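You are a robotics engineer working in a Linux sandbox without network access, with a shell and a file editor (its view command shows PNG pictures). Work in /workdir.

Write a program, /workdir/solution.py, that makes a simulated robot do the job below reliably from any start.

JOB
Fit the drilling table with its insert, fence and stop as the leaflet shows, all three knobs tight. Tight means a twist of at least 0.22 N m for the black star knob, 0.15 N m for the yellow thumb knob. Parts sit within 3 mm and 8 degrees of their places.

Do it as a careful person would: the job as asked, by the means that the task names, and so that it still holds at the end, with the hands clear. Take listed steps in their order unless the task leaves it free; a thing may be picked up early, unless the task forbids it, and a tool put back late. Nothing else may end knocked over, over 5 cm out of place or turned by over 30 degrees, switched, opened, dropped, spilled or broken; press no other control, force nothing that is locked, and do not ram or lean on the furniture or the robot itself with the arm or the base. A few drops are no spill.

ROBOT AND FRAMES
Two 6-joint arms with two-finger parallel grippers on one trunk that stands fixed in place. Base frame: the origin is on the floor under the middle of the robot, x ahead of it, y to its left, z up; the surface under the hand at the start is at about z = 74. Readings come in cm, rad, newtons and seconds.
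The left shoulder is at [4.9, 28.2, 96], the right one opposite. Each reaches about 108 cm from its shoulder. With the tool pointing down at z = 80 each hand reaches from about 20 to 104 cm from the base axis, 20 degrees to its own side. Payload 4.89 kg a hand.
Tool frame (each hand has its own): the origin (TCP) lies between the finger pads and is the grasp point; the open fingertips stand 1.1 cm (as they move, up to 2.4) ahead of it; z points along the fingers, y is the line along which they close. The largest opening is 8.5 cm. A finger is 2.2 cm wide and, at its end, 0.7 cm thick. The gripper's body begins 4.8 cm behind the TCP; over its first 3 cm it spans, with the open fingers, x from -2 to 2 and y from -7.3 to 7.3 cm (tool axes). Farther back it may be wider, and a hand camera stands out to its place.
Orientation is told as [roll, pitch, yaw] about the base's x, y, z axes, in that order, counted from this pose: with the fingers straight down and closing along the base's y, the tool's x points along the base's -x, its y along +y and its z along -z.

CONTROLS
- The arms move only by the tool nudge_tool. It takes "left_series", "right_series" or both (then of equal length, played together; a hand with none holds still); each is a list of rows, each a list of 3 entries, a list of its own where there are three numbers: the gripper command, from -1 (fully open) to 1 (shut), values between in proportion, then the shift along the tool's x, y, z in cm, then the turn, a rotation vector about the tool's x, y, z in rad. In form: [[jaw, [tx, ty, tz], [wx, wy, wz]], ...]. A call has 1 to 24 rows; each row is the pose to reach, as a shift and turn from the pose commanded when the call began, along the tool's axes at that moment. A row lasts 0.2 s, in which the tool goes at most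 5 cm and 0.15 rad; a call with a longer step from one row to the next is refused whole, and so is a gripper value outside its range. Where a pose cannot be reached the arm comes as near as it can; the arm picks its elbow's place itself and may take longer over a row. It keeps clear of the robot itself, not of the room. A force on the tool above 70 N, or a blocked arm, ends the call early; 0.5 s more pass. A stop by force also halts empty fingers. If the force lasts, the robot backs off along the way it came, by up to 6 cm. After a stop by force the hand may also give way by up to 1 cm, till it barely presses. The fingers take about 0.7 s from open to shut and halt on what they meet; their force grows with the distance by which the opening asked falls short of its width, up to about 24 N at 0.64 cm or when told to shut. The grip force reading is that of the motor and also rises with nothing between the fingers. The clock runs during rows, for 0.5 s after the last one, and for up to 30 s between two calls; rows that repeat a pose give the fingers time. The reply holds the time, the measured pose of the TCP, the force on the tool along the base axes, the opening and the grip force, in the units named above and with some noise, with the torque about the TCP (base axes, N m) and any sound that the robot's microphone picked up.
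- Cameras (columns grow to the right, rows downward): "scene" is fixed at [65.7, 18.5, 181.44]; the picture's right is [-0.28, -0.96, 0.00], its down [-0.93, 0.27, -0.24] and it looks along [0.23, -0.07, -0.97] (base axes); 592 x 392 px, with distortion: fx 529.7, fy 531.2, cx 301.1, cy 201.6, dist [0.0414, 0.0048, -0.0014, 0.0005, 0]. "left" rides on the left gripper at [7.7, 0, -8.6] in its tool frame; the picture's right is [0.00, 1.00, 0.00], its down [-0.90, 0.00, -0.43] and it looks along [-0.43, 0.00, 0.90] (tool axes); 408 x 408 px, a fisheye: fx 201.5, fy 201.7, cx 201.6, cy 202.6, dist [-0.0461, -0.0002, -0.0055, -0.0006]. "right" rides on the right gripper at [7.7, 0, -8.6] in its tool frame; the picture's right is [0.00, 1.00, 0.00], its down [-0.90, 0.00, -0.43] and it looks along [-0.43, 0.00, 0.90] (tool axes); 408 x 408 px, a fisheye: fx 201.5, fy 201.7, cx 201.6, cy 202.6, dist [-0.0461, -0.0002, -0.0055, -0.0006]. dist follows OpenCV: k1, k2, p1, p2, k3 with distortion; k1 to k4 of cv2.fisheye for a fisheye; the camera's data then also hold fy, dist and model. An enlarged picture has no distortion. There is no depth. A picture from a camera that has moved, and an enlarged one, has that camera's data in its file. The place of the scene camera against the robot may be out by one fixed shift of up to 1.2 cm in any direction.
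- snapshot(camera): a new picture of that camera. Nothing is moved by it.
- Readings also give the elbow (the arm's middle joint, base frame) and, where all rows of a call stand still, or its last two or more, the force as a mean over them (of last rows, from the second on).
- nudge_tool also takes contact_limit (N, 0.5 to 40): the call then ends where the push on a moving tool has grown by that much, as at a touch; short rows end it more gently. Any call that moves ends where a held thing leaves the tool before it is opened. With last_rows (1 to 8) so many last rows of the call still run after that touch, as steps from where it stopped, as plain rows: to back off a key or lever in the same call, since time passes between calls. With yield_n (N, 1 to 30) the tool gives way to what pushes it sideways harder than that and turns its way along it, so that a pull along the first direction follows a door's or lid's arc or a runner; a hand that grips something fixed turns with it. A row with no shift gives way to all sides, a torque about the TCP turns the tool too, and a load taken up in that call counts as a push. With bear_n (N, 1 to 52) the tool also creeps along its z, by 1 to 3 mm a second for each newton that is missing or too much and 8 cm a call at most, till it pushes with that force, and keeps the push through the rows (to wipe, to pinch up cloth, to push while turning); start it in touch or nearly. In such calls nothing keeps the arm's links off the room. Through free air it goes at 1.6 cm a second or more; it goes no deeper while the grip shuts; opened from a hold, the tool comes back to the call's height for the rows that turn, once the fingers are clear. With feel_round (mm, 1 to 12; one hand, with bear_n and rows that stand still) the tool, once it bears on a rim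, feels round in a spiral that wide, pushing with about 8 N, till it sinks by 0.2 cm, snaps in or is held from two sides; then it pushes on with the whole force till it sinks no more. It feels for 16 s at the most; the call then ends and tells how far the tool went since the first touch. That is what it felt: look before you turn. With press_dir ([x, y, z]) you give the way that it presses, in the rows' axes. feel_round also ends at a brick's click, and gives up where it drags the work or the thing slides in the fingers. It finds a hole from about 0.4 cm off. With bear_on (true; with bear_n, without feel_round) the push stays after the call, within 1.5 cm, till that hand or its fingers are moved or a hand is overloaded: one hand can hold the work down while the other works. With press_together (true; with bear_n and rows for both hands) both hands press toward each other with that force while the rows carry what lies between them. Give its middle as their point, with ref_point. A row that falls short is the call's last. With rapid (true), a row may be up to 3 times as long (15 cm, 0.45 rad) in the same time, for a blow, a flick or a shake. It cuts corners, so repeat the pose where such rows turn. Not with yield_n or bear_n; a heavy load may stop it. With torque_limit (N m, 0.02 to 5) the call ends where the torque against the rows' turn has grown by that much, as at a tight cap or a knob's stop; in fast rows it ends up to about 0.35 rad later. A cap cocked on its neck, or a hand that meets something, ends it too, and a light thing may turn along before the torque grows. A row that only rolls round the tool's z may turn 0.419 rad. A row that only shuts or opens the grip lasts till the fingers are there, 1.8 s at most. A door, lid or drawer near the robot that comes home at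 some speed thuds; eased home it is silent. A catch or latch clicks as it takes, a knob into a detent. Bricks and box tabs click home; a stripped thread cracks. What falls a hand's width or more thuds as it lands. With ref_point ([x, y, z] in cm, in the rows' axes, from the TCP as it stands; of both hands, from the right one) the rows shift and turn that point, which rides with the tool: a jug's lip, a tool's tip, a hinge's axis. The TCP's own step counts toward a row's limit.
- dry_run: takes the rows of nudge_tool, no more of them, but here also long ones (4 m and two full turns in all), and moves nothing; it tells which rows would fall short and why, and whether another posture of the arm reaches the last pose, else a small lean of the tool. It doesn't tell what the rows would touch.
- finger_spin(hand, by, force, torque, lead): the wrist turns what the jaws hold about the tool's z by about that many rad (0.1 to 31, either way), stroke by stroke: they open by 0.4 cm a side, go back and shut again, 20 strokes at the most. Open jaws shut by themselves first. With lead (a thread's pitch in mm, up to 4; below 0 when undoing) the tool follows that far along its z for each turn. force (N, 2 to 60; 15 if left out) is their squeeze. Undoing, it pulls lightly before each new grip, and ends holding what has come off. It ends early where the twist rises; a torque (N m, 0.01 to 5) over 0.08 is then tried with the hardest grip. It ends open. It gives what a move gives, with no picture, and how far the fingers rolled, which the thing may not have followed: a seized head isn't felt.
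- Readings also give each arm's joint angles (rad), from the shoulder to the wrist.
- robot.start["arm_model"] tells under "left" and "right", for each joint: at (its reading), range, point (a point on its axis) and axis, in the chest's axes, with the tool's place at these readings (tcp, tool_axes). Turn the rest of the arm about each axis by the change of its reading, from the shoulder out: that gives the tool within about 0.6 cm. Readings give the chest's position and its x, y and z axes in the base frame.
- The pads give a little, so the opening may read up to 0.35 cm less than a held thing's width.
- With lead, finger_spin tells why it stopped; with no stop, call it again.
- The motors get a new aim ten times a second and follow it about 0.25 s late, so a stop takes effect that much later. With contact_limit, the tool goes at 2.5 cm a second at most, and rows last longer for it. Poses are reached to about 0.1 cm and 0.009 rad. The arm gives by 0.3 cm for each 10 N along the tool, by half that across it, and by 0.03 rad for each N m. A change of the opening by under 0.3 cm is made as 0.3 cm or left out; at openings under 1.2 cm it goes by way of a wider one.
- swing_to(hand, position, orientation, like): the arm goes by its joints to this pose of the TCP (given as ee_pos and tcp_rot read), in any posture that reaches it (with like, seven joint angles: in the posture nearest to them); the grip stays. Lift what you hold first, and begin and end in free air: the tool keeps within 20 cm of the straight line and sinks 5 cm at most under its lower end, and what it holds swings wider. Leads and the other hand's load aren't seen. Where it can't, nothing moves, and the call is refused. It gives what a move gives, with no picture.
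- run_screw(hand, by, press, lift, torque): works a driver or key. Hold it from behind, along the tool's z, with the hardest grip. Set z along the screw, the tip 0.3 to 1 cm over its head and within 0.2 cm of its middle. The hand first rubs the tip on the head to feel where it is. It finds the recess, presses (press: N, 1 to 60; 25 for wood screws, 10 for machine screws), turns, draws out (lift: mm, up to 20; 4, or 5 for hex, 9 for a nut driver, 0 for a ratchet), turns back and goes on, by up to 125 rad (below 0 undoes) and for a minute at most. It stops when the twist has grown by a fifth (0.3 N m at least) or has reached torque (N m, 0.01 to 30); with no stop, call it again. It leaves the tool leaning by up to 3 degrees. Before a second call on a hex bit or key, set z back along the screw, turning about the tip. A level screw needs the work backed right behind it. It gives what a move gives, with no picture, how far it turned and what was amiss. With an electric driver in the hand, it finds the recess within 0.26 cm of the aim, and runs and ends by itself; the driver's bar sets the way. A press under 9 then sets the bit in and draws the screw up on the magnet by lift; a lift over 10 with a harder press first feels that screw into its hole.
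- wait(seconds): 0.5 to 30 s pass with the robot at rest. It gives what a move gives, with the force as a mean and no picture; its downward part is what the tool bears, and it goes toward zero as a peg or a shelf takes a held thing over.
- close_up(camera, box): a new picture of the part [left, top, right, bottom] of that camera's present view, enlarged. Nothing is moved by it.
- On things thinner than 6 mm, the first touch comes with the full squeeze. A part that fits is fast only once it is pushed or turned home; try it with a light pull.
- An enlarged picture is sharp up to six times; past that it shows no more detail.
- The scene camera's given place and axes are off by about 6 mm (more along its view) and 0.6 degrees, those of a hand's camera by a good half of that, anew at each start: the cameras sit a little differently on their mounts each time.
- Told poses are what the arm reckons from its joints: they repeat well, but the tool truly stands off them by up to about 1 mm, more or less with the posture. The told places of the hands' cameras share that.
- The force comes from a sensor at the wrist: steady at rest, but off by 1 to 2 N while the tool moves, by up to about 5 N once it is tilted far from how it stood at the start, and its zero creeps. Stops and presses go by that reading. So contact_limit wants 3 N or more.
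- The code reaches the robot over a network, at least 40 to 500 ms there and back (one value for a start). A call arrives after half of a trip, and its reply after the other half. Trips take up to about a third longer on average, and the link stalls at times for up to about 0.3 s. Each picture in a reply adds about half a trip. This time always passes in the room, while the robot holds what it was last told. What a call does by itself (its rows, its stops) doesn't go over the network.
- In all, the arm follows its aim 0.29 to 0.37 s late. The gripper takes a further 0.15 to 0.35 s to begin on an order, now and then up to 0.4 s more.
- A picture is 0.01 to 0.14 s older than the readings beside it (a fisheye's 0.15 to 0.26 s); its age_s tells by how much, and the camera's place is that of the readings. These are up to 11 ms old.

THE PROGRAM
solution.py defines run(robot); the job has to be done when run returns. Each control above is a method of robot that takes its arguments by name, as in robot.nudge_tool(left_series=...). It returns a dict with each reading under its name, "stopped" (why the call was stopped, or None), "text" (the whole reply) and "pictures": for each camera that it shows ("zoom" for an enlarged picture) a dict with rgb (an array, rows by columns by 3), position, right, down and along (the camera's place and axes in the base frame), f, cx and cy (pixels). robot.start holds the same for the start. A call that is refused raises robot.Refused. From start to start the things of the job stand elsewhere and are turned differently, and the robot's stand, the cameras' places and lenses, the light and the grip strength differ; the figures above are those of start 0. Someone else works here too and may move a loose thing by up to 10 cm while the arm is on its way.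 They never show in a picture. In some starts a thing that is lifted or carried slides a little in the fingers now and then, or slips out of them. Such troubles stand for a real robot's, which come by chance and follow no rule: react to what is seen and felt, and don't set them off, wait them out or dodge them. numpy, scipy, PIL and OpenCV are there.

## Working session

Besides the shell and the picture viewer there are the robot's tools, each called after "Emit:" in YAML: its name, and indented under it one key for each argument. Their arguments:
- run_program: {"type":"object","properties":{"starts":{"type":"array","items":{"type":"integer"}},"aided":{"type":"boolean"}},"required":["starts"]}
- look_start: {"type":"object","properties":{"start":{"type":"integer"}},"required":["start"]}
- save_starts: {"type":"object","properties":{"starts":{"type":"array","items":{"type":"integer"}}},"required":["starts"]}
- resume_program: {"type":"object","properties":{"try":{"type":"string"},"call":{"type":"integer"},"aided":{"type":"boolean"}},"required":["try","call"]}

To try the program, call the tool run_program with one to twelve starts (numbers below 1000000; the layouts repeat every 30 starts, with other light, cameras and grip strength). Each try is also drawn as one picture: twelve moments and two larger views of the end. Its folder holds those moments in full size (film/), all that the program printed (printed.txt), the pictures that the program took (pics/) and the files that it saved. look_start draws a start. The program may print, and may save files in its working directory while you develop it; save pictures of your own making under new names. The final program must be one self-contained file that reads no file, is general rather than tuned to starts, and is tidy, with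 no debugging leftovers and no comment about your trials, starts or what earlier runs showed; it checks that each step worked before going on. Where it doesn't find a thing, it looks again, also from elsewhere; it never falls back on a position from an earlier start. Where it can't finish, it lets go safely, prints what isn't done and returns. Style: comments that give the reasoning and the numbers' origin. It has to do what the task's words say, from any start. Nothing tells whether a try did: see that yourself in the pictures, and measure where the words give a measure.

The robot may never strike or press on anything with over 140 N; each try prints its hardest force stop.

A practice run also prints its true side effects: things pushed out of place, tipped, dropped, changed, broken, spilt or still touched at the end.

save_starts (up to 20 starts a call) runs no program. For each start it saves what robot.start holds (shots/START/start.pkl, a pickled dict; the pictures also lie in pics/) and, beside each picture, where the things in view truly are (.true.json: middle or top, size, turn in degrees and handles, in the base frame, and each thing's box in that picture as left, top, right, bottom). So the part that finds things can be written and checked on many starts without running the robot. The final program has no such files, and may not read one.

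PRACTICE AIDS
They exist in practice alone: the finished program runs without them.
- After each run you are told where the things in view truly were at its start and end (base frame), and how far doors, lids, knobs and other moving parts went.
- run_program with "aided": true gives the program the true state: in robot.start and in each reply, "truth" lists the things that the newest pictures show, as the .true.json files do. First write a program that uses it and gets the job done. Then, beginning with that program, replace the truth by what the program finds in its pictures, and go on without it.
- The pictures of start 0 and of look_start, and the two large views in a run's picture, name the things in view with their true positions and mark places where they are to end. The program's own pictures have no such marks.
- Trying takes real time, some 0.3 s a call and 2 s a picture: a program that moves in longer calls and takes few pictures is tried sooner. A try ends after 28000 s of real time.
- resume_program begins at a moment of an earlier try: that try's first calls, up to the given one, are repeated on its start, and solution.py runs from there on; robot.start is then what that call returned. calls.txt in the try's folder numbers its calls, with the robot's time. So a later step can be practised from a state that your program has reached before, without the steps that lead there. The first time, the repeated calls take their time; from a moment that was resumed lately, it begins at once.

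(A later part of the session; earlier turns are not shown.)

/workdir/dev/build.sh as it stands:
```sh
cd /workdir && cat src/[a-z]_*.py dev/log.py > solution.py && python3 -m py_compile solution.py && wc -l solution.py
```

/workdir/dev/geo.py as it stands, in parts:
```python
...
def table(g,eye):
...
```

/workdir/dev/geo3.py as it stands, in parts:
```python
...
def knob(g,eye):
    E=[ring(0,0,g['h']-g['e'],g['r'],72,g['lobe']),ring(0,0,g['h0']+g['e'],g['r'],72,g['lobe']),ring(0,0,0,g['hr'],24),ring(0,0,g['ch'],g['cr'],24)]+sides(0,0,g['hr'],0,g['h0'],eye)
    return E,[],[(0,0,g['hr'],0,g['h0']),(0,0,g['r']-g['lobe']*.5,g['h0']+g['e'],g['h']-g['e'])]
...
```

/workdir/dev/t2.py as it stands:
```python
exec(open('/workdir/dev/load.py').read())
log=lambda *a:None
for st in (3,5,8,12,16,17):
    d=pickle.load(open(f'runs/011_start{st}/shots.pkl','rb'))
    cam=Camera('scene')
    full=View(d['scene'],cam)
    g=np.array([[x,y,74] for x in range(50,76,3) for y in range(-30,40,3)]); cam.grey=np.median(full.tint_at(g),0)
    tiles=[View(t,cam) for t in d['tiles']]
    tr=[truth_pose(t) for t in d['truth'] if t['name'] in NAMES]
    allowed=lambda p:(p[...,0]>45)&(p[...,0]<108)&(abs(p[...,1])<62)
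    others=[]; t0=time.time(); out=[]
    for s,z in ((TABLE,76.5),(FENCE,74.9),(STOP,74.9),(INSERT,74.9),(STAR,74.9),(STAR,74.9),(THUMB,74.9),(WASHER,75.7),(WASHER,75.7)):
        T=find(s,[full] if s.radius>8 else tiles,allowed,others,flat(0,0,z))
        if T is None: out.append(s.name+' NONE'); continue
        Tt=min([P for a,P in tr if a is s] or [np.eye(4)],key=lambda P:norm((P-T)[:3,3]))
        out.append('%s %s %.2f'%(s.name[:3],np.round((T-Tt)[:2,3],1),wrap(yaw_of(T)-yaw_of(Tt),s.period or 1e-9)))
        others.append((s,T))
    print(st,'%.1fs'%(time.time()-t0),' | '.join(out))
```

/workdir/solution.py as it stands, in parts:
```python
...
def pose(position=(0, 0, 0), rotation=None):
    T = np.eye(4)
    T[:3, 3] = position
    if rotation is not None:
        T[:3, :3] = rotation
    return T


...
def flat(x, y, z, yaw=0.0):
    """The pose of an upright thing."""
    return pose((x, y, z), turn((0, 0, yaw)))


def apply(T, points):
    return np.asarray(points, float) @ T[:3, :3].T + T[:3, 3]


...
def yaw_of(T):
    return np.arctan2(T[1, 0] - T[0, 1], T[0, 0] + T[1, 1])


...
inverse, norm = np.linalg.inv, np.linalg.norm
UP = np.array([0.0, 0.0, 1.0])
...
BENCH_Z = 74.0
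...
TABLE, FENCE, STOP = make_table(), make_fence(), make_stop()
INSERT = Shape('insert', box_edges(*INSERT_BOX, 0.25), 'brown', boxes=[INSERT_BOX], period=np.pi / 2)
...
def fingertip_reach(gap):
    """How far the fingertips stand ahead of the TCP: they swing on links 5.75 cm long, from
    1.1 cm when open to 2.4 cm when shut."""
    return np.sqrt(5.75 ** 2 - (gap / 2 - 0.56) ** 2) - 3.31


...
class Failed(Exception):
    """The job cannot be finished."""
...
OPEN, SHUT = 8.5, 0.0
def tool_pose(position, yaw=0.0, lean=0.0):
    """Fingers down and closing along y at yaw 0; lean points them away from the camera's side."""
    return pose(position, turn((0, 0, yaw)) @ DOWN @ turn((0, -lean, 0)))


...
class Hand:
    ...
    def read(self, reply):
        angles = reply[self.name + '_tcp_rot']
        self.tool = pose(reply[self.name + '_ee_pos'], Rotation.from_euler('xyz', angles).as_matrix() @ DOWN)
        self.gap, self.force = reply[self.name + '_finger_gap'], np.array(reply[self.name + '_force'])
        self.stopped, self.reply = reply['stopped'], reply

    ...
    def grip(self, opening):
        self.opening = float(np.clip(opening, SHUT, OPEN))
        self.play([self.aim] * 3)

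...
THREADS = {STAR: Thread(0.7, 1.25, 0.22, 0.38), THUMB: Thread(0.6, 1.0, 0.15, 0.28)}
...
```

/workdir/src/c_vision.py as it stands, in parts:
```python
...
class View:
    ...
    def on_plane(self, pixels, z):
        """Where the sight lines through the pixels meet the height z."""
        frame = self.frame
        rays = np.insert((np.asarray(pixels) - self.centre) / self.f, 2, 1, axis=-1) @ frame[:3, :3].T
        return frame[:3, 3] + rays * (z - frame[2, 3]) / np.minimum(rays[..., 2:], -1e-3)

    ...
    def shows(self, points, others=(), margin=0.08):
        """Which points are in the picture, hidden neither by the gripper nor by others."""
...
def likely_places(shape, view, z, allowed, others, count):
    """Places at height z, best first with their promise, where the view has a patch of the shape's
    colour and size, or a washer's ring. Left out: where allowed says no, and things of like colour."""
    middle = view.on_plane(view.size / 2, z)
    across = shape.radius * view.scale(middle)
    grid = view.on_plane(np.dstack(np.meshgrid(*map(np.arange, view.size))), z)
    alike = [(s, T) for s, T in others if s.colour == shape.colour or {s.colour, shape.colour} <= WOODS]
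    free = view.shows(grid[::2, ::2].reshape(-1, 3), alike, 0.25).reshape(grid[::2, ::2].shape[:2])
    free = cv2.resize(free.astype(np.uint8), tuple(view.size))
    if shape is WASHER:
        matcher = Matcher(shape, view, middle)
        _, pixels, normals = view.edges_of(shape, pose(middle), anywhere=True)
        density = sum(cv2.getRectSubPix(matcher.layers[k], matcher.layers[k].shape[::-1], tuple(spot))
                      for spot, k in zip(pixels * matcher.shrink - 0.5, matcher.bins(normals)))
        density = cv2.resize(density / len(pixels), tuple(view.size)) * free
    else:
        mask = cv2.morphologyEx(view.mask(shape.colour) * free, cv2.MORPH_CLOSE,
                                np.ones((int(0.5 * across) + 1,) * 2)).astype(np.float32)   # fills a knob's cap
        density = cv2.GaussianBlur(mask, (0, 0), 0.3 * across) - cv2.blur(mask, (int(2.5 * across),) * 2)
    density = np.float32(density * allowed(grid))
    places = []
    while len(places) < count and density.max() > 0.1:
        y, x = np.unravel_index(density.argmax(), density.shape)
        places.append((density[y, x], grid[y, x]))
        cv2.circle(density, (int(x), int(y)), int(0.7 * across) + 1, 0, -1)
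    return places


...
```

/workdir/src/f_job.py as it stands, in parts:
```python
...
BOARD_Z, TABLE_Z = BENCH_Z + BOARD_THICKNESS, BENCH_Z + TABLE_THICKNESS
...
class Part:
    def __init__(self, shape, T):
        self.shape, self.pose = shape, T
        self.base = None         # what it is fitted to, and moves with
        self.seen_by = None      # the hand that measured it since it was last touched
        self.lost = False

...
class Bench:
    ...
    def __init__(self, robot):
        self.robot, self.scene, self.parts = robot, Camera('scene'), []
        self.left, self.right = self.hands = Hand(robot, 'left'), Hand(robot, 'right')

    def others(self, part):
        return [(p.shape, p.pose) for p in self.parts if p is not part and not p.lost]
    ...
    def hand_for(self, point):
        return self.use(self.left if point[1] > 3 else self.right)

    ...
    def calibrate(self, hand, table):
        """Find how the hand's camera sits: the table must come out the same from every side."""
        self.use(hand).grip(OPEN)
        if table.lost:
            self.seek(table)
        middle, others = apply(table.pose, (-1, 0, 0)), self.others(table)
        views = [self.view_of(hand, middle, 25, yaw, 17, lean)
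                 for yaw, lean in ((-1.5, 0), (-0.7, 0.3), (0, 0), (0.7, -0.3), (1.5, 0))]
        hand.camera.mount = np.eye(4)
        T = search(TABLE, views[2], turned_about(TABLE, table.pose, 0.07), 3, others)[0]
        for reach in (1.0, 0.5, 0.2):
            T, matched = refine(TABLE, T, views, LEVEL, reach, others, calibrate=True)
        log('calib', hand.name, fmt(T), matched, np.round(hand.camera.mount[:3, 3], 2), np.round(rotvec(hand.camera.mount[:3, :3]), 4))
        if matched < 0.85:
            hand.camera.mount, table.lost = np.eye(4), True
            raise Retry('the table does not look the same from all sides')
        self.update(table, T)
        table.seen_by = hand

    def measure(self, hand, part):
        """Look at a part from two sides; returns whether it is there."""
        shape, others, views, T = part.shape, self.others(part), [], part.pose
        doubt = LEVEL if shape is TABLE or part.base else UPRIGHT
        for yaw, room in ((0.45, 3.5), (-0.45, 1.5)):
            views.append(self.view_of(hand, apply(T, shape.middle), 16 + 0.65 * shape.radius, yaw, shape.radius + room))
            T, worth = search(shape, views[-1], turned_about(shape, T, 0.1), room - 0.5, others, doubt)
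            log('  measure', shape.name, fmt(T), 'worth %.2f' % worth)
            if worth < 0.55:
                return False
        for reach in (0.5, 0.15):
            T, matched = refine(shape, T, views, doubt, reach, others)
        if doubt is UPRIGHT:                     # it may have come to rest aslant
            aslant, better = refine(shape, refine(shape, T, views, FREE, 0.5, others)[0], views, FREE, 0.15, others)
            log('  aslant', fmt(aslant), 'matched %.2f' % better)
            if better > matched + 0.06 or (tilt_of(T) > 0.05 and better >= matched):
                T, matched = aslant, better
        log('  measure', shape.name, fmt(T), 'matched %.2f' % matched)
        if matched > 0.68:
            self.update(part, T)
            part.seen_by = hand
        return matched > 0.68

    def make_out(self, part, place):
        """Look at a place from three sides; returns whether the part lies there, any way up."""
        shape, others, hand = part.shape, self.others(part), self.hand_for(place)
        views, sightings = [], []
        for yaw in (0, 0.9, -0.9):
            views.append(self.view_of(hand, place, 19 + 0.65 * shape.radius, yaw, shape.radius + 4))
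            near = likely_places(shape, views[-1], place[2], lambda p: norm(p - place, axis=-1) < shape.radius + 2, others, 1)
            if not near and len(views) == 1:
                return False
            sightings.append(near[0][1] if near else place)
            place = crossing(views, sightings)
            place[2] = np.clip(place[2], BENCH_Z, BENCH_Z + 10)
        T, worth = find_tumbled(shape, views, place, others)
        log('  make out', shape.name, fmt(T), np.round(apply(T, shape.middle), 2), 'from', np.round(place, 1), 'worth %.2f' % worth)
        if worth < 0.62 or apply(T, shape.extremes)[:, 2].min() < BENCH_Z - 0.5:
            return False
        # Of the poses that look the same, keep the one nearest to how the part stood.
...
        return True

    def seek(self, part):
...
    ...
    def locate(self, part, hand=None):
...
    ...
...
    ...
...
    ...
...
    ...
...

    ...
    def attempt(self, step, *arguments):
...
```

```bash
        flips = [np.eye(3)] + [turn((np.pi, 0, 0))] * (shape in (INSERT, WASHER))
        spins = turns(round(2 * np.pi / (shape.period or 2 * np.pi)))
        alike = [T @ pose(shape.middle, turn((0, 0, a)) @ R) @ pose(-shape.middle) for R in flips for a in spins]
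        T = max(alike, key=lambda P: 9 * P[2, 2] + np.trace(P[:3, :3].T @ part.pose[:3, :3]))
        self.update(part, flat(*T[:2, 3], TABLE_Z, yaw_of(T)) if shape is TABLE else T)
        return True

    def seek(self, part):
        """Find a part that is not where it was: round about there first, then all over the bench."""
        shape, last, tried = part.shape, np.r_[part.middle[:2], TABLE_Z], []
        hand = self.hand_for(last)
        hand.grip(OPEN)
        nearby = ([self.view_of(hand, last, 32, yaw, 18)] for yaw in (0, 1.2))
        for views in chain(nearby, self.overviews()):
            places = [found for view in views for found in likely_places(shape, view, TABLE_Z, on_bench, self.others(part), 4)]
            log('  seek', shape.name, [(round(float(p), 2), np.round(q, 0)[:2].tolist()) for p, q in places])
            places = [(promise - 0.005 * norm(place - last), place) for promise, place in places if promise > 0.2]
            for _, place in sorted(places, key=lambda p: -p[0])[:3]:
                if all(norm(place - p) > 2 for p in tried):
                    tried.append(place)
                    if self.make_out(part, place):
                        part.lost = False
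                        return
        raise Failed('the %s was not found again' % shape.name)

    def locate(self, part, hand=None):
        """Measure a part with the given hand, or else the nearer one; returns that hand."""
        for _ in range(3):
            if part.lost:
                self.seek(part)
            chosen = self.use(hand) if hand else self.hand_for(part.middle)
            if part.seen_by is chosen or self.measure(chosen, part):
                return chosen
            part.lost = True
        raise Failed('the %s cannot be made out' % part.shape.name)


class Handling(Bench):
    """Picks parts up and puts them down."""

    def can_grip(self, hand, part, grip, lean, room):
        G = grip.tool(part.pose, lean, grip.spare)
        return (abs(tool_yaw(G)) < MOST_YAW and G[2, 2] < -0.45 and self.clearance(G, grip.opening, part) > room
                and hand.reaches(grip.tool(part.pose, lean)))

    def fitting_grip(self, hand, part):
        """The grip and lean that need the least turning, are clear of other things and in reach."""
        fit = FITS[part.shape]
        ways = [(grip, lean) for grip in FITTING_GRIPS[part.shape] for lean in np.arange(0, fit.lean + 0.01, 0.1)]
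        ways.sort(key=lambda way: abs(wrap(tool_yaw(way[0].tool(part.pose, 0)) - fit.yaw)) + 2 * way[1])
        if tilt_of(part.pose) < 0.45:
            for room in (0.25, 0.1):
                for grip, lean in ways:
                    if self.can_grip(hand, part, grip, lean, room):
                        return grip, lean
        return None

    def rescue_grip(self, hand, part):
        """A grip and lean, and how the part is then to rest: upright if the hand can lean far enough
        about the closing line (1.05 rad away from its camera, 0.55 towards it), else a quarter turn
        nearer to that, else merely elsewhere."""
        ways = []
        for rank, grip in enumerate(RESCUE_GRIPS[part.shape]):
            for lean in np.arange(-3.1, 3.15, 0.1):
                G = grip.tool(part.pose, lean)
                first, roll = np.arctan2(-G[2, 0], -G[2, 2]), np.arcsin(G[2, 1])
                for rest, worse in ((0, 0), (np.pi / 2, 4), (-np.pi / 2, 4), (np.pi, 8)):
                    last = wrap(lean - rest)
                    if -1.06 < min(first, last) and max(first, last) < 0.56 and abs(roll) < 0.8:
                        cost = worse + (first + 0.1) ** 2 + (last + 0.1) ** 2 + 4 * roll ** 2 + 0.05 * abs(tool_yaw(G)) + 0.01 * rank
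                        ways.append((cost, grip, lean, turn((0, 0, grip.yaw)) @ turn((0, rest, 0)) @ turn((0, 0, -grip.yaw))))
        ways.sort(key=lambda way: way[0])
        for room in (0.25, 0.05):
            for cost, grip, lean, rest in ways:
                if self.can_grip(hand, part, grip, lean, room):
                    log('rescue', part.shape.name, 'cost %.2f lean %.2f' % (cost, lean), grip.point, '%.2f' % grip.yaw, np.round(rotvec(rest), 2))
                    return grip, lean, rest
        raise Failed('there is no way to grip the %s' % part.shape.name)

    def pick(self, hand, part, grip, lean):
        """Grip a located part and lift it a little."""
        shape, G = part.shape, grip.tool(part.pose, lean)
        log('pick', shape.name, 'yaw %.2f' % grip.yaw, lean)
        part.seen_by = None
        # The fingers come down between the planes of the two faces, from just above the part.
        way_up = unit(UP - G[2, 1] * G[:3, 1])
        tip = apply(G, (0, 0, fingertip_reach(grip.opening)))
        near = norm(part.extremes - tip, axis=1) < 7
        above = ((part.extremes[near] - tip) @ way_up).max() + 0.8
        hand.grip(grip.opening)
        self.travel(hand, shifted(G, above * way_up))
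        T, matched = refine(shape, part.pose, [hand.look(part.middle, shape.radius + 0.7)], LEVEL, 0.3, self.others(part))
        log('  pregrasp matched %.2f' % matched)
        if matched < 0.5:
            raise Retry('the %s has moved' % shape.name)
        self.update(part, T)
        G = grip.tool(T, lean)
        hand.settle_at(shifted(G, above * way_up), 0.06)
        if hand.feel_to(G):
            hand.rise(0.1)
        short = (hand.tool - G)[:3, 3] @ way_up
        log('  down to', '%.2f' % short)
        if short > grip.spare + 0.15:
            raise Retry('the fingers met something above the %s' % shape.name)
        hand.grip(SHUT)
        if abs(hand.gap - grip.width) > 0.45:
            raise Retry('the fingers closed to %.1f cm on the %s' % (hand.gap, shape.name))
        hand.load, hand.held, hand.width = part, inverse(hand.tool) @ T, hand.gap
        hand.rise(1.5, still=3)
        self.check_hold(hand)

    def check_hold(self, hand):
        """Look how the load sits in the fingers now: it can slide and swing between the pads."""
        part, axes = hand.load, hand.tool[:3, :3]
        shape, before = part.shape, hand.held
        view, others = hand.look(part.middle, shape.radius + 1.2), self.others(part)
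        # One picture tells depth poorly, so the part is taken not to have slid unless it shows.
        T, matched = refine(shape, part.pose, [view], (0.3, 0.1, 0.003, 0.003, 0.003, 0.03), 0.25, others, axes)
        pivot = pose((0, 0, fingertip_reach(hand.gap) - 1))
        guesses = [hand.tool @ pivot @ pose((0, 0, slide), turn((0, swing, 0))) @ inverse(pivot) @ before
                   for slide in (0, 0.4, 0.8, 1.2) for swing in np.linspace(-0.4, 0.4, 17 if shape is FENCE else 7)]
        loose = (0.5, 0.2, 0.5, 0.1, 0.2, 0.1)
        slid, better = max((refine(shape, P, [view], loose, 0.15, others, axes)
                            for P in (T, search(shape, view, guesses, 1.2, others, loose, axes)[0])), key=lambda fit: fit[1])
        change = inverse(T) @ slid
        log('  hold fits %.2f %.2f' % (matched, better), np.round(axes.T @ (slid - T)[:3, 3], 2), np.round(rotvec(slid[:3, :3] @ T[:3, :3].T) @ axes, 3))
        if better > matched + 0.1 or (better > matched - 0.02 and (norm(change[:3, 3]) > 0.2 or tilt_of(change) * shape.radius > 0.15)):
            T, matched = slid, better
        hand.held, part.pose = inverse(hand.tool) @ T, T
        log('  hold', shape.name, np.round((hand.held - before)[:3, 3], 2), np.round(rotvec(hand.held[:3, :3] @ before[:3, :3].T), 3), 'matched %.2f' % matched)
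        if matched < 0.45:
            hand.held = before
            hand.play([hand.aim] * 2)            # tells whether it is still there at all
            raise Retry('the %s is not seen well in the fingers' % shape.name)

    def set_down(self, hand, rest=np.eye(3)):
        """Put the load on a free bit of the bench, turned by rest from upright, and let go."""
        part, places = hand.load, []
        height = BENCH_Z - (part.shape.extremes @ rest[2]).min()
        for x in (62, 70):
            for y in hand.side * np.arange(18, 50, 6):
                for yaw in np.arange(-3, 3.1, 0.5):
                    P = flat(x, y, height, yaw) @ pose(rotation=rest)
                    T = P @ inverse(hand.held)
                    if abs(tool_yaw(T)) < 1.7 and y > -40 and self.skyline(P[:3, 3], P[:3, 3], part.shape.radius + 6, part) <= BOARD_Z:
                        facing = abs(yaw) if part.shape in (INSERT, FENCE, STOP) else 0
                        places.append((0.03 * norm((T - hand.tool)[:2, 3]) + abs(tool_yaw(T)) / 2 + facing, T))
        for _, T in sorted(places, key=lambda place: place[0]):
            if self.clearance(shifted(T, 1.5 * UP), hand.gap + 1.5, part) > 0.9 and hand.reaches(T):
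                break
        else:
            raise Failed('there is no room to put the %s down' % part.shape.name)
        resting = T @ hand.held
        self.travel(hand, shifted(T, 1.5 * UP))
        self.check_hold(hand)
        hand.go(shifted(resting @ inverse(hand.held), 0.8 * UP))
        hand.feel_to(shifted(resting @ inverse(hand.held), -0.8 * UP))
        log('  set down', fmt(part.pose), 'left %.2f' % (part.pose[2, 3] - height))
        hand.release(1.5)
        part.pose, part.lost = resting, abs(rest[2, 2] - 1) > 0.01
        hand.go(hand.aim @ pose((0, 0, -3)), step=1.0)
        hand.rise(5)

    def let_go(self):
        """After a mishap: put down what is held, and get the hands up and away from things."""
        for hand in self.hands:
            try:
                if hand.load:
                    self.set_down(hand)
            except Retry as reason:
                print('And then', reason)
            if hand.load:
                hand.load.lost = True
                hand.feel_to(shifted(hand.aim, (BENCH_Z - hand.aim[2, 3]) * UP))
            if hand.load or hand.aim[2, 3] < 90:
                hand.release(0.8)
                hand.rise(max(90 - hand.aim[2, 3], 3))


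class Job(Handling):
    """The steps of the leaflet."""

    def draw_near(self, table):
        """Two fingers spread in the pocket pull on its front wall, either side of the notch. The
        table leaves along its own axis, so that it brushes neither board beside it."""
        hand = self.locate(table, self.left)
        if table.pose[0, 3] > WORK_X + 3:
            self.table_home, table.seen_by = table.pose, None
            hand.grip(2.0)
            G = table.pose @ tool_pose((POCKET_X - 1.2, 0, fingertip_reach(2.0) - 1.1))
            self.travel(hand, shifted(G, 1.6 * UP))
            hand.feel_to(G)
            if hand.tool[2, 3] > G[2, 3] + 0.7:
                raise Retry('the fingers missed the pocket')
            pull = (WORK_X - table.pose[0, 3]) * table.pose[:3, 0]
            hand.go(shifted(hand.aim, pull - 0.4 * table.pose[:3, 0]), shifted(hand.aim, pull), step=1.0)
            hand.rise(4)
            self.update(table, shifted(table.pose, pull))
            self.locate(table, hand)
        if table.pose[0, 3] > WORK_X + 3:
            raise Retry('the table did not come along')

    def push_back(self, table):
        """The open fingers push on the table's front edge, which keeps it from turning."""
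        hand = self.locate(table, self.left)
        if (inverse(table.pose) @ self.table_home)[0, 3] > 0.25:
            table.seen_by = None
            hand.grip(OPEN)
            fingers = tool_pose((-TABLE_HALF_DEPTH - 1.1, 0, fingertip_reach(OPEN) - 1.6))
            self.travel(hand, table.pose @ pose((-1, 0, 0)) @ fingers)
            hand.go(table.pose @ fingers, self.table_home @ pose((0.12, 0, 0)) @ fingers, step=0.5, contact_limit=25)
            self.update(table, flat(*(hand.tool @ inverse(fingers))[:2, 3], TABLE_Z, tool_yaw(hand.tool)))
            hand.go(shifted(hand.aim, (-1, 0, 0)), shifted(hand.aim, (-1, 0, 12)))
            self.locate(table, hand)
        log('HOME', fmt(inverse(self.table_home) @ table.pose))
        if (inverse(table.pose) @ self.table_home)[0, 3] > 1:
            raise Retry('the table is not back in its place')

    def seat(self, hand, base, offset):
        """Bring the load to offset on base, straight down from just above where the two meet."""
        part = hand.load
        shape, fit, came = part.shape, FITS[part.shape], yaw_of(part.pose)

        def over(height, standoff=0.0):
            goal = base.pose @ pose(np.add(offset, (-standoff, 0, height)))
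            if shape in (WASHER, STAR, THUMB):
                askew = wrap(fit.yaw - tool_yaw(goal @ inverse(hand.held)))
            else:
                askew = shape.period * round(wrap(came - yaw_of(goal)) / shape.period)
            return goal @ flat(0, 0, 0, askew) @ inverse(hand.held)

        self.travel(hand, over(fit.entry + 1.5, fit.standoff))
        base.seen_by = None
        for attempt in range(3):
            T, matched = refine(base.shape, base.pose, [hand.look(base.middle, 20)], LEVEL, 0.6, self.others(base))
            log('  base matched %.2f' % matched, np.round((T - base.pose)[:3, 3], 2), '%.3f' % (yaw_of(T) - yaw_of(base.pose)))
            if matched < 0.5:
                raise Retry('the %s has moved' % base.shape.name)
            if attempt or norm((T - base.pose)[:3, 3]) > 0.2:
                self.update(base, T)
            self.check_hold(hand)
            hand.settle_at(over(fit.entry + 0.4))
            # An edge may catch on the chamfer: first press lightly, then feel round for the hole.
            for help_it in ({}, {'force': 8}, {'force': 8, 'feel_round': 3}):
                if help_it:
                    hand.press_down(**help_it)
                if not help_it or fit.slack / 2 < hand.tool[2, 3] - over(0)[2, 3] < fit.entry - 0.5:
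                    hand.feel_to(shifted(hand.aim, (over(-0.2) - hand.aim)[2, 3] * UP))
                left = hand.tool[2, 3] - over(0)[2, 3]
                log('  lowered', shape.name, len(help_it), 'left %.2f' % left, np.round((hand.tool - over(0))[:2, 3], 3))
                if left < fit.slack:
                    hand.release(0.4 if shape is INSERT else 0.8)
                    part.pose = over(0) @ hand.held
                    hand.rise(fit.entry + 2.5)
                    return
            hand.rise(over(fit.entry + 1.5)[2, 3] - hand.aim[2, 3], still=3)
        raise Retry('the %s does not go on' % shape.name)

    def insert_is_home(self, insert, table):
        """An insert in its pocket has no edges of its own to see, so it is pressed home and its height
        is felt, at two opposite corners. 5 N make the arm give by 0.15 cm, which its readings show."""
        hand = self.locate(table, self.left)
        hand.grip(SHUT)
        for x, y in ((1.2, 1.5), (-1.2, -1.5)):
            G = table.pose @ tool_pose((POCKET_X + x, y, fingertip_reach(0)))
            self.travel(hand, shifted(G, 2 * UP))
            if hand.feel_to(shifted(G, -0.7 * UP)):
                hand.press_down(6)
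            proud = hand.tool[2, 3] - G[2, 3]
            log('  insert proud %.2f' % proud)
            hand.rise(2)
            if abs(proud) > 0.2:
                return False
        insert.pose = table.pose @ flat(POCKET_X, 0, -INSERT_HEIGHT)
        return True

    def in_place(self, part, base, offset, above=0.0):
        """By the job's own measure of 3 mm and 8 degrees; up to above higher will do."""
        T = inverse(base.pose) @ part.pose
        off = T[:3, 3] - offset
        askew = abs(yaw_of(T)) if part.shape in (FENCE, STOP) else 0
        log('PLACE', part.shape.name, np.round(off, 2), 'tilt %.3f askew %.3f' % (tilt_of(T), askew))
        return norm(off[:2]) < 0.3 and -0.3 < off[2] < 0.3 + above and max(tilt_of(T), askew) < np.radians(8)

    def put(self, part, base, offset):
        """One round towards having the part at offset on base; returns whether it is there. A knob
        is there when it stands on its thread."""
        travel = THREADS[part.shape].travel if part.shape in THREADS else 0.0
        if part.shape is INSERT and norm((part.middle - apply(base.pose, offset))[:2]) < 2.0:
            if self.insert_is_home(part, base):
                return True
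            part.lost, part.seen_by = True, None
        near = norm((part.middle - apply(base.pose, offset))[:2]) < 4 and not part.lost
        hand = self.hand_for(part.middle) if not near else base.seen_by or self.last_hand
        self.locate(base, hand)
        if self.locate(part, None if part.lost else hand) is not hand:
            return False
        if self.in_place(part, base, offset, travel):
            return True
        self.last_hand, way = hand, self.fitting_grip(hand, part)
        if way:
            self.pick(hand, part, *way)
            self.seat(hand, base, np.add(offset, travel * UP))
        else:
            grip, lean, rest = self.rescue_grip(hand, part)
            self.pick(hand, part, grip, lean)
            self.set_down(hand, rest)
        return False

    def tighten(self, knob, base, offset):
        """Run a knob that stands on its thread down and tight; then check its twist and its height."""
        shape, thread, hand = knob.shape, THREADS[knob.shape], knob.seen_by or self.right
        self.locate(knob, hand)
        knob.seen_by = base.seen_by = None
        # The pads lie on the head's flats, and end at its underside, clear of the fence's wall.
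        yaw = wrap(yaw_of(knob.pose), shape.period)
        width = FITTING_GRIPS[shape][0].width
        G = tool_pose(knob.pose[:3, 3] + (shape.neck + fingertip_reach(width)) * UP, yaw)
        hand.grip(width + 1.2)
        self.travel(hand, shifted(G, 2 * UP))
        hand.settle_at(shifted(G, 1.8 * UP), 0.04)
        if hand.feel_to(G):
            raise Retry('the fingers met something above the %s' % shape.name)
        for _ in range(5):                       # a call does about 2.7 turns of the 6 that it takes
            hand.spin(thread.torque, thread.pitch)
            if hand.stopped:
                break
        twist = hand.try_twist(0.8 * thread.torque) if hand.stopped else 0.0
        hand.grip(width + 1.5)
        hand.rise(4)
        knob.pose = shifted(knob.pose, (apply(base.pose, offset)[2] - knob.pose[2, 3]) * UP)
        self.locate(base, hand)
        self.locate(knob, hand)
        if twist < 1.15 * thread.tight or not self.in_place(knob, base, offset):
            raise Retry('the %s is not down and tight (%.2f N m)' % (shape.name, twist))

    def fit(self, part, base, offset):
        for _ in range(12):
            try:
                if self.put(part, base, offset):
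                    if part.shape in THREADS:
                        self.tighten(part, base, offset)
                    part.base, part.lost = base, False
                    part.pose = flat(*apply(base.pose, offset) if part.shape is not FENCE else (*part.pose[:2, 3], TABLE_Z), yaw_of(part.pose))
                    return
            except Retry as reason:
                print('Trying again:', reason)
                part.seen_by = None
                self.let_go()
        raise Failed('the %s could not be fitted' % part.shape.name)

    def attempt(self, step, *arguments):
        for _ in range(3):
            try:
                return step(*arguments)
            except Retry as reason:
                print('Trying again:', reason)
                self.let_go()
        raise Failed('that did not help')

    def run(self):
        table, fence, stop, insert, thumb, *rest = self.survey(
            [(TABLE, TABLE_Z), (FENCE, BOARD_Z), (STOP, BOARD_Z), (INSERT, BOARD_Z), (THUMB, BOARD_Z)]
            + [(STAR, BOARD_Z)] * 2 + [(WASHER, BOARD_Z + RISER_HEIGHT)] * 2)
        self.table_home, self.last_hand = table.pose, self.left
        self.attempt(self.calibrate, self.left, table)
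        self.attempt(self.draw_near, table)
        self.attempt(self.calibrate, self.right, table)
        self.fit(insert, table, (POCKET_X, 0, -INSERT_HEIGHT))
        self.fit(fence, table, (STUD_X - HOLE_X, 0, 0))
        for washer, y in zip(rest[2:], (STUD_Y, -STUD_Y)):
            self.fit(washer, table, (STUD_X, y, FOOT_HEIGHT))
        for star, y in zip(rest[:2], (STUD_Y, -STUD_Y)):
            self.fit(star, table, (STUD_X, y, FOOT_HEIGHT + WASHER_HEIGHT))
        self.fit(stop, fence, (0, PIN_Y, FENCE_HEIGHT - TAB_UNDERSIDE))
        self.fit(thumb, fence, (0, PIN_Y, FENCE_HEIGHT - TAB_UNDERSIDE + STOP_HEIGHT))
        self.attempt(self.push_back, table)
        for hand in self.hands:
            self.park(hand)


def run(robot):
    robot = Watch(robot)
    try:
        Job(robot).run()
    except Failed as reason:
        print('Not done:', reason)
E
python3 - <<'E'
p='/workdir/src/a_base.py'; s=open(p).read()
s=s.replace("import cv2\n","from collections import namedtuple\nfrom functools import lru_cache\nfrom itertools import chain\n\nimport cv2\n")
open(p,'w').write(s)
p='/workdir/src/b_shapes.py'; s=open(p).read()
s+='''

@lru_cache
def gripper_points(gap):
    return np.vstack([edge[0] for box in gripper_boxes(gap) for edge in box_edges(*box, 0.7)])
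'''
open(p,'w').write(s)
p='/workdir/src/c_vision.py'; s=open(p).read()
old=s[s.index("def find(shape"):s.index("def crossing")]
new='''def find(shape, views, allowed, others, rest):
    """The pose of a thing anywhere in these views, at the height and tilt of rest, or None."""
    middle = apply(rest, shape.middle)
    places = [(promise, place, view) for view in views
              for promise, place in likely_places(shape, view, middle[2], allowed, others, 6)]
    best, best_worth = None, FOUND
    for _, place, view in sorted(places, key=lambda p: -p[0])[:10]:
        T, worth = search(shape, view, turned_about(shape, shifted(rest, place - middle)), 0.5 * shape.radius, others)
        twin = any(s is shape and norm((T - P)[:3, 3]) < shape.radius for s, P in others)
        log('      find', shape.name, fmt(T), 'worth %.2f' % worth)
        if worth > best_worth and allowed(apply(T, shape.middle)) and not twin:
            best, best_worth = T, worth
        if best_worth > 0.86:
            break
    return best


'''
s=s.replace(old,new)
open(p,'w').write(s)
p='/workdir/src/d_hand.py'; s=open(p).read()
s=s.replace("""    def reaches(self, T):""","""    def spin(self, torque, pitch):
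        self.read(self.robot.finger_spin(hand=self.name, by=31, force=15, torque=torque, lead=pitch))
        self.aim, self.opening = self.tool, self.gap
        log('  spin t=%.0f' % self.reply['t'], np.round(self.tool[:3, 3], 2), self.reply['fingers rolled'], self.reply['strokes'], self.stopped)

    def try_twist(self, enough):
        \"\"\"Grip hard and wind up in small steps; returns the twist that was borne, in N m.\"\"\"
        def twist():
            return self.reply[self.name + '_ft_torque'][2]

        self.play([self.aim] * 3)
        idle = twist()
        self.grip(SHUT)
        for _ in range(12):
            self.play([self.aim @ flat(0, 0, 0, 0.015)] * 3)
            log('  twist %.2f idle %.2f' % (twist(), idle), '%.3f' % tool_yaw(self.tool))
            if twist() - idle > enough:
                break
        return twist() - idle

    def reaches(self, T):""")
open(p,'w').write(s)
E
sed -i 's/\[flat(0,0,z)\]/flat(0,0,z)/; s/,(BOARD,74.9),(BOARD,74.9)//' dev/t2.py; sh dev/build.sh; python3 dev/t2.py
```

```text
1444 solution.py
3 3.1s tab [0.5 0.4] -0.00 | fen [0.7 0.5] -0.01 | sto [0.6 0.2] -0.02 | ins [0.6 0.3] -0.00 | sta [0.3 0.6] -0.01 | sta [0.3 0.5] -0.01 | thu [0.2 0.7] -0.00 | was [0.3 0.5] 0.00 | was [0.4 0.5] 0.00
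5 3.0s tab [-0.   0.2] -0.00 | fen [0.2 0.3] -0.01 | sto [0.2 0.1] -0.03 | ins [0.1 0.1] -0.02 | sta [-0.1  0.1] 0.00 | sta [-0.1  0. ] -0.01 | thu [-0.2  0. ] -0.01 | was [-0.  0.] -0.00 | was [-0.1  0. ] 0.00
8 3.1s tab [ 1.1 -0.3] 0.00 | fen [ 0.9 -0. ] 0.00 | sto [ 0.7 -0.1] -0.01 | ins [ 0.8 -0.1] 0.01 | sta [ 1.2 -0.6] 0.00 | sta [ 1.2 -0.5] 0.00 | thu [ 1.3 -0.6] 0.00 | was [ 1.2 -0.5] -0.00 | was [ 1.1 -0.4] -0.00
12 2.8s tab [-0.1  0.8] -0.01 | fen [-0.   0.8] -0.01 | sto [0.  0.7] 0.01 | ins [-0.   0.7] -0.01 | sta [-0.2  0.8] -0.02 | sta [-0.2  0.9] -0.00 | thu [-0.3  0.9] -0.00 | was [-0.2  0.8] -0.00 | was [-0.2  0.9] -0.00
16 4.4s tab [-0.7  0.3] -0.00 | fen [-0.4  0.5] -0.01 | sto [-0.6  0.3] -0.02 | ins [-0.6  0.3] -0.02 | sta [-0.8  0.2] -0.00 | sta [-0.8  0.2] -0.00 | thu [-0.9  0.1] -0.02 | was [-0.7  0.2] 0.00 | was [-0.7  0.2] 0.00
17 4.7s tab [-0.  -1.2] -0.01 | fen [ 0.1 -1.2] -0.01 | sto [-0.1 -1.6] -0.02 | ins [-0.1 -1.4] -0.01 | sta [-0.1 -1.2] -0.00 | sta [-0.1 -1.2] -0.00 | thu [-0.1 -1.2] -0.01 | was [-0.1 -1.2] -0.00 | was [-0.1 -1.2] -0.00
```

```bash
cd /workdir; python3 - <<'E'
p='src/c_vision.py'; s=open(p).read()
s=s.replace("""    grid = view.on_plane(np.dstack(np.meshgrid(*map(np.arange, view.size))), z)
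    alike =""","""    grid = np.dstack(np.meshgrid(*map(np.arange, view.size)))
    bench, grid = view.on_plane(grid[::2, ::2], BENCH_Z), view.on_plane(grid, z)
    alike =""")
s=s.replace("""    free = view.shows(grid[::2, ::2].reshape(-1, 3), alike, 0.25).reshape(grid[::2, ::2].shape[:2])
""","""    free = view.shows(bench.reshape(-1, 3), alike, 0.25).reshape(bench.shape[:2])
""")
s=s.replace("""        twin = any(s is shape and norm((T - P)[:3, 3]) < shape.radius for s, P in others)
""","")
s=s.replace("allowed(apply(T, shape.middle)) and not twin:","allowed(apply(T, shape.middle)) and not is_twin(shape, T, others):")
s=s.replace("""def find(shape""",'''def is_twin(shape, T, others):
    """Whether what was found is the other one of a pair."""
    return any(s is shape and norm(apply(T, s.middle) - apply(P, s.middle)) < 0.7 * s.radius for s, P in others)


def find(shape''')
open(p,'w').write(s)

p='src/f_job.py'; s=open(p).read()
s=s.replace("""        self.seen_by = None      # the hand that measured it since it was last touched
""","")
s=s.replace("""        self.left, self.right = self.hands = Hand(robot, 'left'), Hand(robot, 'right')
""","""        self.left, self.right = self.hands = Hand(robot, 'left'), Hand(robot, 'right')
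        self.measured = {}       # which hand has measured a part since anything was last touched
""")
s=s.replace("        table.seen_by = hand\n","        self.measured[table] = hand\n")
s=s.replace("            part.seen_by = hand\n","            self.measured[part] = hand\n")
s=s.replace("if part.seen_by is chosen or","if self.measured.get(part) is chosen or")
s=s.replace("""        log('pick', shape.name, 'yaw %.2f' % grip.yaw, lean)
        part.seen_by = None
""","""        log('pick', shape.name, 'yaw %.2f' % grip.yaw, lean)
        self.measured.clear()
""")
s=s.replace("            self.table_home, table.seen_by = table.pose, None\n","            self.measured.clear()\n")
s=s.replace("            table.seen_by = None\n","            self.measured.clear()\n")
s=s.replace("        base.seen_by = None\n","")
s=s.replace("""        hand = self.locate(table, self.left)
        hand.grip(SHUT)
""","""        hand = self.locate(table, self.left)
        self.measured.clear()
        hand.grip(SHUT)
""")
s=s.replace("""        if worth < 0.62 or apply(T, shape.extremes)[:, 2].min() < BENCH_Z - 0.5:""","""        if worth < 0.62 or apply(T, shape.extremes)[:, 2].min() < BENCH_Z - 0.5 or is_twin(shape, T, others):""")
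old=s[s.index("            places = [(promise - 0.005"):s.index("        raise Failed('the %s was not found again'")]
s=s.replace(old,"""            places = [(promise - 0.005 * norm(place - last), place) for promise, place in places if promise > 0.2]
            enough = len(tried) + 3
            for _, place in sorted(places, key=lambda p: -p[0]):
                if len(tried) < enough and all(norm(place - p) > 2 for p in tried):
                    tried.append(place)
                    if self.make_out(part, place):
                        part.lost = False
                        return
""")
old=s[s.index("        if part.shape is INSERT and norm((part.middle"):s.index("        if way:")]
s=s.replace(old,"""        if part.shape is INSERT and norm((part.middle - apply(base.pose, offset))[:2]) < 2:
            if self.insert_is_home(part, base):
                return True
            part.lost = True
        if part.lost:
            self.seek(part)
        if norm((part.middle - apply(base.pose, offset))[:2]) > 4:
            self.worker = self.hand_for(part.middle)
        hand = self.locate(base, self.worker)
        self.locate(part, hand)
        if self.in_place(part, base, offset, travel):
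            return True
        way = self.fitting_grip(hand, part)
""")
s=s.replace("""        shape, thread, hand = knob.shape, THREADS[knob.shape], knob.seen_by or self.right
        self.locate(knob, hand)
        knob.seen_by = base.seen_by = None
""","""        shape, thread, hand = knob.shape, THREADS[knob.shape], self.worker
        self.measured.clear()
""")
s=s.replace("G = tool_pose(knob.pose[:3, 3] + (shape.neck + fingertip_reach(width)) * UP, yaw)","G = tool_pose((*apply(base.pose, offset)[:2], knob.pose[2, 3] + shape.neck + fingertip_reach(width)), yaw)")
s=s.replace("""                    part.pose = flat(*apply(base.pose, offset) if part.shape is not FENCE else (*part.pose[:2, 3], TABLE_Z), yaw_of(part.pose))
""","""                    part.pose = flat(*part.pose[:2, 3], apply(base.pose, offset)[2], yaw_of(part.pose))
""")
s=s.replace("                part.seen_by = None\n","")
s=s.replace("""        for hand in self.hands:
            try:
                if hand.load:
                    self.set_down(hand)
            except Retry as reason:""","""        self.measured.clear()
        for hand in self.hands:
            try:
                if hand.load:
                    self.set_down(hand)
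            except (Retry, Failed) as reason:""")
s=s.replace("""        self.table_home, self.last_hand = table.pose, self.left
        self.attempt(self.calibrate, self.left, table)
""","""        self.attempt(self.calibrate, self.left, table)
        self.table_home, self.worker = table.pose, self.left
""")
open(p,'w').write(s)
E
grep -n "seen_by\|last_hand" src/*.py; sh dev/build.sh; python3 dev/t2.py | cut -c1-60; python3 -m pyflakes solution.py 2>&1 | head
```

```text
1450 solution.py
3 4.1s tab [0.5 0.4] -0.00 | fen [0.7 0.5] -0.01 | sto [0.6 
5 4.2s tab [-0.   0.2] -0.00 | fen [0.2 0.3] -0.01 | sto [0.
8 3.3s tab [ 1.1 -0.3] 0.00 | fen [ 0.9 -0. ] 0.00 | sto [ 0
12 3.9s tab [-0.1  0.8] -0.01 | fen [-0.   0.8] -0.01 | sto 
16 5.4s tab [-0.7  0.3] -0.00 | fen [-0.4  0.5] -0.01 | sto 
17 3.6s tab [-0.  -1.2] -0.01 | fen [ 0.1 -1.2] -0.01 | sto 
python3.13: No module named pyflakes
```

Emit:
run_program:
  starts: [4,8,10,12,14,15]
  aided: true

```text
start 4: the program ran to its end; ended at 1695 s after 875 calls; force stops 0; side effects: none; picture: runs/023_start4/film.png
truly, at the start (base frame, cm): drilling table middle [88.2, 7.2, 76.7], turned -89.0 degrees; drilling insert middle [84.8, 32.3, 75.6], turned -98.0 degrees; drilling fence middle [93.5, 38.1, 78.1], turned -98.0 degrees; fence stop middle [86.8, 46.1, 77.5], turned -98.0 degrees; fence washer middle [90.3, -12.9, 75.8], turned -93.0 degrees; fence washer middle [97.3, -13.3, 75.8], turned -93.0 degrees; black star knob middle [96.9, -21.3, 76.9], turned -93.0 degrees; black star knob middle [90.7, -26.5, 76.9], turned -93.0 degrees; yellow thumb knob middle [96.3, -32.8, 76.3], turned -93.0 degrees; knob board middle [93.3, -23.1, 74.8], turned -93.0 degrees
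truly, at the end (base frame, cm): drilling table middle [88.3, 7.2, 76.7], turned -89.0 degrees; drilling insert middle [84.3, 7.1, 75.8], turned -89.0 degrees; drilling fence middle [93.7, 7.2, 79.7], turned -89.0 degrees; fence stop middle [90.2, 10.7, 79.3], turned -89.0 degrees; fence washer middle [94.7, 17.3, 78.1], turned -93.0 degrees; fence washer middle [94.9, -2.7, 78.1], turned -105.0 degrees; black star knob middle [94.9, -2.7, 80.3], turned -154.0 degrees; black star knob middle [94.7, 17.3, 80.3], turned -154.0 degrees; yellow thumb knob middle [91.4, 10.7, 83.3], turned -150.0 degrees
Trying again: the star knob slipped out of the fingers
Trying again: the table is not back in its place

start 8: the program ran to its end; ended at 737 s after 494 calls; force stops 0; side effects: none; picture: runs/023_start8/film.png
truly, at the start (base frame, cm): drilling table middle [85.7, 8.9, 76.7], turned -89.0 degrees; drilling insert middle [87.7, 34.0, 75.6], turned -87.0 degrees; drilling fence middle [95.2, 41.4, 78.1], turned -87.0 degrees; fence stop middle [87.2, 48.0, 77.5], turned -87.0 degrees; fence washer middle [90.1, -12.0, 75.8], turned -97.0 degrees; fence washer middle [97.1, -12.8, 75.8], turned -97.0 degrees; black star knob middle [96.1, -20.8, 76.9], turned -97.0 degrees; black star knob middle [89.4, -25.5, 76.9], turned -97.0 degrees; yellow thumb knob middle [94.6, -32.2, 76.3], turned -97.0 degrees; fence board middle [90.9, 41.2, 74.4], turned -87.0 degrees
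truly, at the end (base frame, cm): drilling table middle [65.0, 8.6, 76.7], turned -89.0 degrees; drilling insert middle [61.1, 8.6, 75.8], turned -89.0 degrees; drilling fence middle [70.4, 8.6, 79.7], turned -89.0 degrees; fence stop middle [87.2, 48.0, 77.5], turned -87.0 degrees; fence washer middle [71.6, -1.3, 78.1], turned -102.0 degrees; fence washer middle [71.4, 18.7, 78.1], turned -99.0 degrees; black star knob middle [96.1, -20.8, 76.9], turned -97.0 degrees; black star knob middle [89.4, -25.5, 76.9], turned -97.0 degrees; yellow thumb knob middle [94.6, -32.2, 76.3], turned -97.0 degrees
Not done: the star knob was not found again

start 10: the program ran to its end; ended at 1256 s after 574 calls; force stops 0; side effects: none; picture: runs/023_start10/film.png
truly, at the start (base frame, cm): drilling table middle [87.1, 8.6, 76.7], turned -94.0 degrees; drilling insert middle [87.6, 35.3, 75.6], turned -91.0 degrees; drilling fence middle [95.6, 42.1, 78.1], turned -91.0 degrees; fence stop middle [88.1, 49.3, 77.5], turned -91.0 degrees; fence washer middle [89.5, -12.5, 75.8], turned -90.0 degrees; fence washer middle [96.5, -12.5, 75.8], turned -90.0 degrees; black star knob middle [96.5, -20.5, 76.9], turned -90.0 degrees; black star knob middle [90.5, -26.0, 76.9], turned -90.0 degrees; yellow thumb knob middle [96.5, -32.0, 76.3], turned -90.0 degrees; fence board middle [91.2, 42.2, 74.4], turned -91.0 degrees; knob board middle [93.0, -22.5, 74.8], turned -90.0 degrees
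truly, at the end (base frame, cm): drilling table middle [87.0, 8.5, 76.7], turned -94.0 degrees; drilling insert middle [83.0, 8.8, 75.8], turned -94.0 degrees; drilling fence middle [92.4, 8.2, 79.7], turned -94.0 degrees; fence stop middle [89.2, 11.8, 79.3], turned -94.0 degrees; fence washer middle [92.9, -1.9, 78.1], turned -90.0 degrees; fence washer middle [94.2, 18.1, 78.1], turned -90.0 degrees; black star knob middle [92.9, -1.8, 80.3], turned -93.0 degrees; black star knob middle [94.1, 18.1, 80.3], turned -154.0 degrees; yellow thumb knob middle [90.4, 11.8, 83.3], turned -149.0 degrees
Trying again: the table is not back in its place

start 12: the program ran to its end; ended at 402 s after 300 calls; force stops 0; side effects: none; picture: runs/023_start12/film.png
truly, at the start (base frame, cm): drilling table middle [85.3, 7.0, 76.7], turned -90.0 degrees; drilling insert middle [90.9, 33.3, 75.6], turned -76.0 degrees; drilling fence middle [96.9, 42.0, 78.1], turned -76.0 degrees; fence stop middle [87.7, 47.0, 77.5], turned -76.0 degrees; fence washer middle [89.5, -12.5, 75.8], turned -90.0 degrees; fence washer middle [96.5, -12.5, 75.8], turned -90.0 degrees; black star knob middle [96.5, -20.5, 76.9], turned -90.0 degrees; black star knob middle [90.5, -26.0, 76.9], turned -90.0 degrees; yellow thumb knob middle [96.5, -32.0, 76.3], turned -90.0 degrees; knob board middle [93.0, -22.5, 74.8], turned -90.0 degrees
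truly, at the end (base frame, cm): drilling table middle [65.2, 7.2, 76.7], turned -90.0 degrees; drilling insert middle [61.2, 7.2, 75.8], turned -91.0 degrees; drilling fence middle [70.6, 7.1, 79.7], turned -90.0 degrees; fence stop middle [87.7, 47.0, 77.5], turned -76.0 degrees; fence washer middle [71.6, -2.9, 78.1], turned -90.0 degrees; fence washer middle [71.7, 17.1, 78.1], turned -90.0 degrees; black star knob middle [92.6, -21.0, 76.8], turned -78.0 degrees; black star knob middle [90.5, -26.0, 76.9], turned -90.0 degrees; yellow thumb knob middle [96.5, -32.0, 76.3], turned -90.0 degrees; knob board middle [93.0, -22.5, 74.8], turned -90.0 degrees; drilling table leaflet middle [120.4, 9.8, 87.3], turned -90.0 degrees
Trying again: the star knob slipped out of the fingers
Not done: there is no way to grip the star knob

start 14: the program ran to its end; ended at 1526 s after 578 calls; force stops 0; side effects: none; picture: runs/023_start14/film.png
truly, at the start (base frame, cm): drilling table middle [88.8, 8.0, 76.7], turned -89.0 degrees; drilling insert middle [87.2, 33.7, 75.6], turned -94.0 degrees; drilling fence middle [95.5, 40.2, 78.1], turned -94.0 degrees; fence stop middle [88.3, 47.7, 77.5], turned -94.0 degrees; fence washer middle [89.0, -12.7, 75.8], turned -88.0 degrees; fence washer middle [96.0, -12.5, 75.8], turned -88.0 degrees; black star knob middle [96.2, -20.5, 76.9], turned -88.0 degrees; black star knob middle [90.4, -26.2, 76.9], turned -88.0 degrees; yellow thumb knob middle [96.6, -32.0, 76.3], turned -88.0 degrees
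truly, at the end (base frame, cm): drilling table middle [89.0, 7.8, 76.7], turned -89.0 degrees; drilling insert middle [85.0, 7.7, 75.8], turned -89.0 degrees; drilling fence middle [94.3, 7.9, 79.7], turned -89.0 degrees; fence stop middle [90.9, 11.3, 79.3], turned -89.0 degrees; fence washer middle [95.6, -2.1, 78.1], turned -76.0 degrees; fence washer middle [95.4, 17.9, 78.1], turned -87.0 degrees; black star knob middle [95.6, -2.1, 80.3], turned -94.0 degrees; black star knob middle [95.4, 17.9, 80.3], turned -91.0 degrees; yellow thumb knob middle [92.0, 11.3, 83.3], turned -91.0 degrees
Trying again: the stop slipped out of the fingers

start 15: the program ran to its end; ended at 1298 s after 603 calls; force stops 0; side effects: none; picture: runs/023_start15/film.png
truly, at the start (base frame, cm): drilling table middle [89.1, 7.9, 76.7], turned -88.0 degrees; drilling insert middle [86.5, 33.5, 75.6], turned -89.0 degrees; drilling fence middle [94.2, 40.6, 78.1], turned -89.0 degrees; fence stop middle [86.5, 47.5, 77.5], turned -89.0 degrees; fence washer middle [89.5, -12.0, 75.8], turned -92.0 degrees; fence washer middle [96.5, -12.3, 75.8], turned -92.0 degrees; black star knob middle [96.1, -20.3, 76.9], turned -92.0 degrees; black star knob middle [89.9, -25.5, 76.9], turned -92.0 degrees; yellow thumb knob middle [95.7, -31.8, 76.3], turned -92.0 degrees; knob board middle [92.6, -22.1, 74.8], turned -92.0 degrees
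truly, at the end (base frame, cm): drilling table middle [89.3, 7.9, 76.7], turned -88.0 degrees; drilling insert middle [85.2, 7.8, 75.8], turned -88.0 degrees; drilling fence middle [94.6, 8.0, 79.7], turned -88.0 degrees; fence stop middle [91.0, 11.3, 79.3], turned -88.0 degrees; fence washer middle [96.1, -1.9, 78.1], turned -110.0 degrees; fence washer middle [95.4, 18.1, 78.1], turned -94.0 degrees; black star knob middle [96.1, -1.9, 80.3], turned -154.0 degrees; black star knob middle [95.4, 18.1, 80.3], turned -152.0 degrees; yellow thumb knob middle [92.2, 11.4, 83.3], turned -150.0 degrees
Trying again: the insert slipped out of the fingers
Trying again: the stop slipped out of the fingers
```

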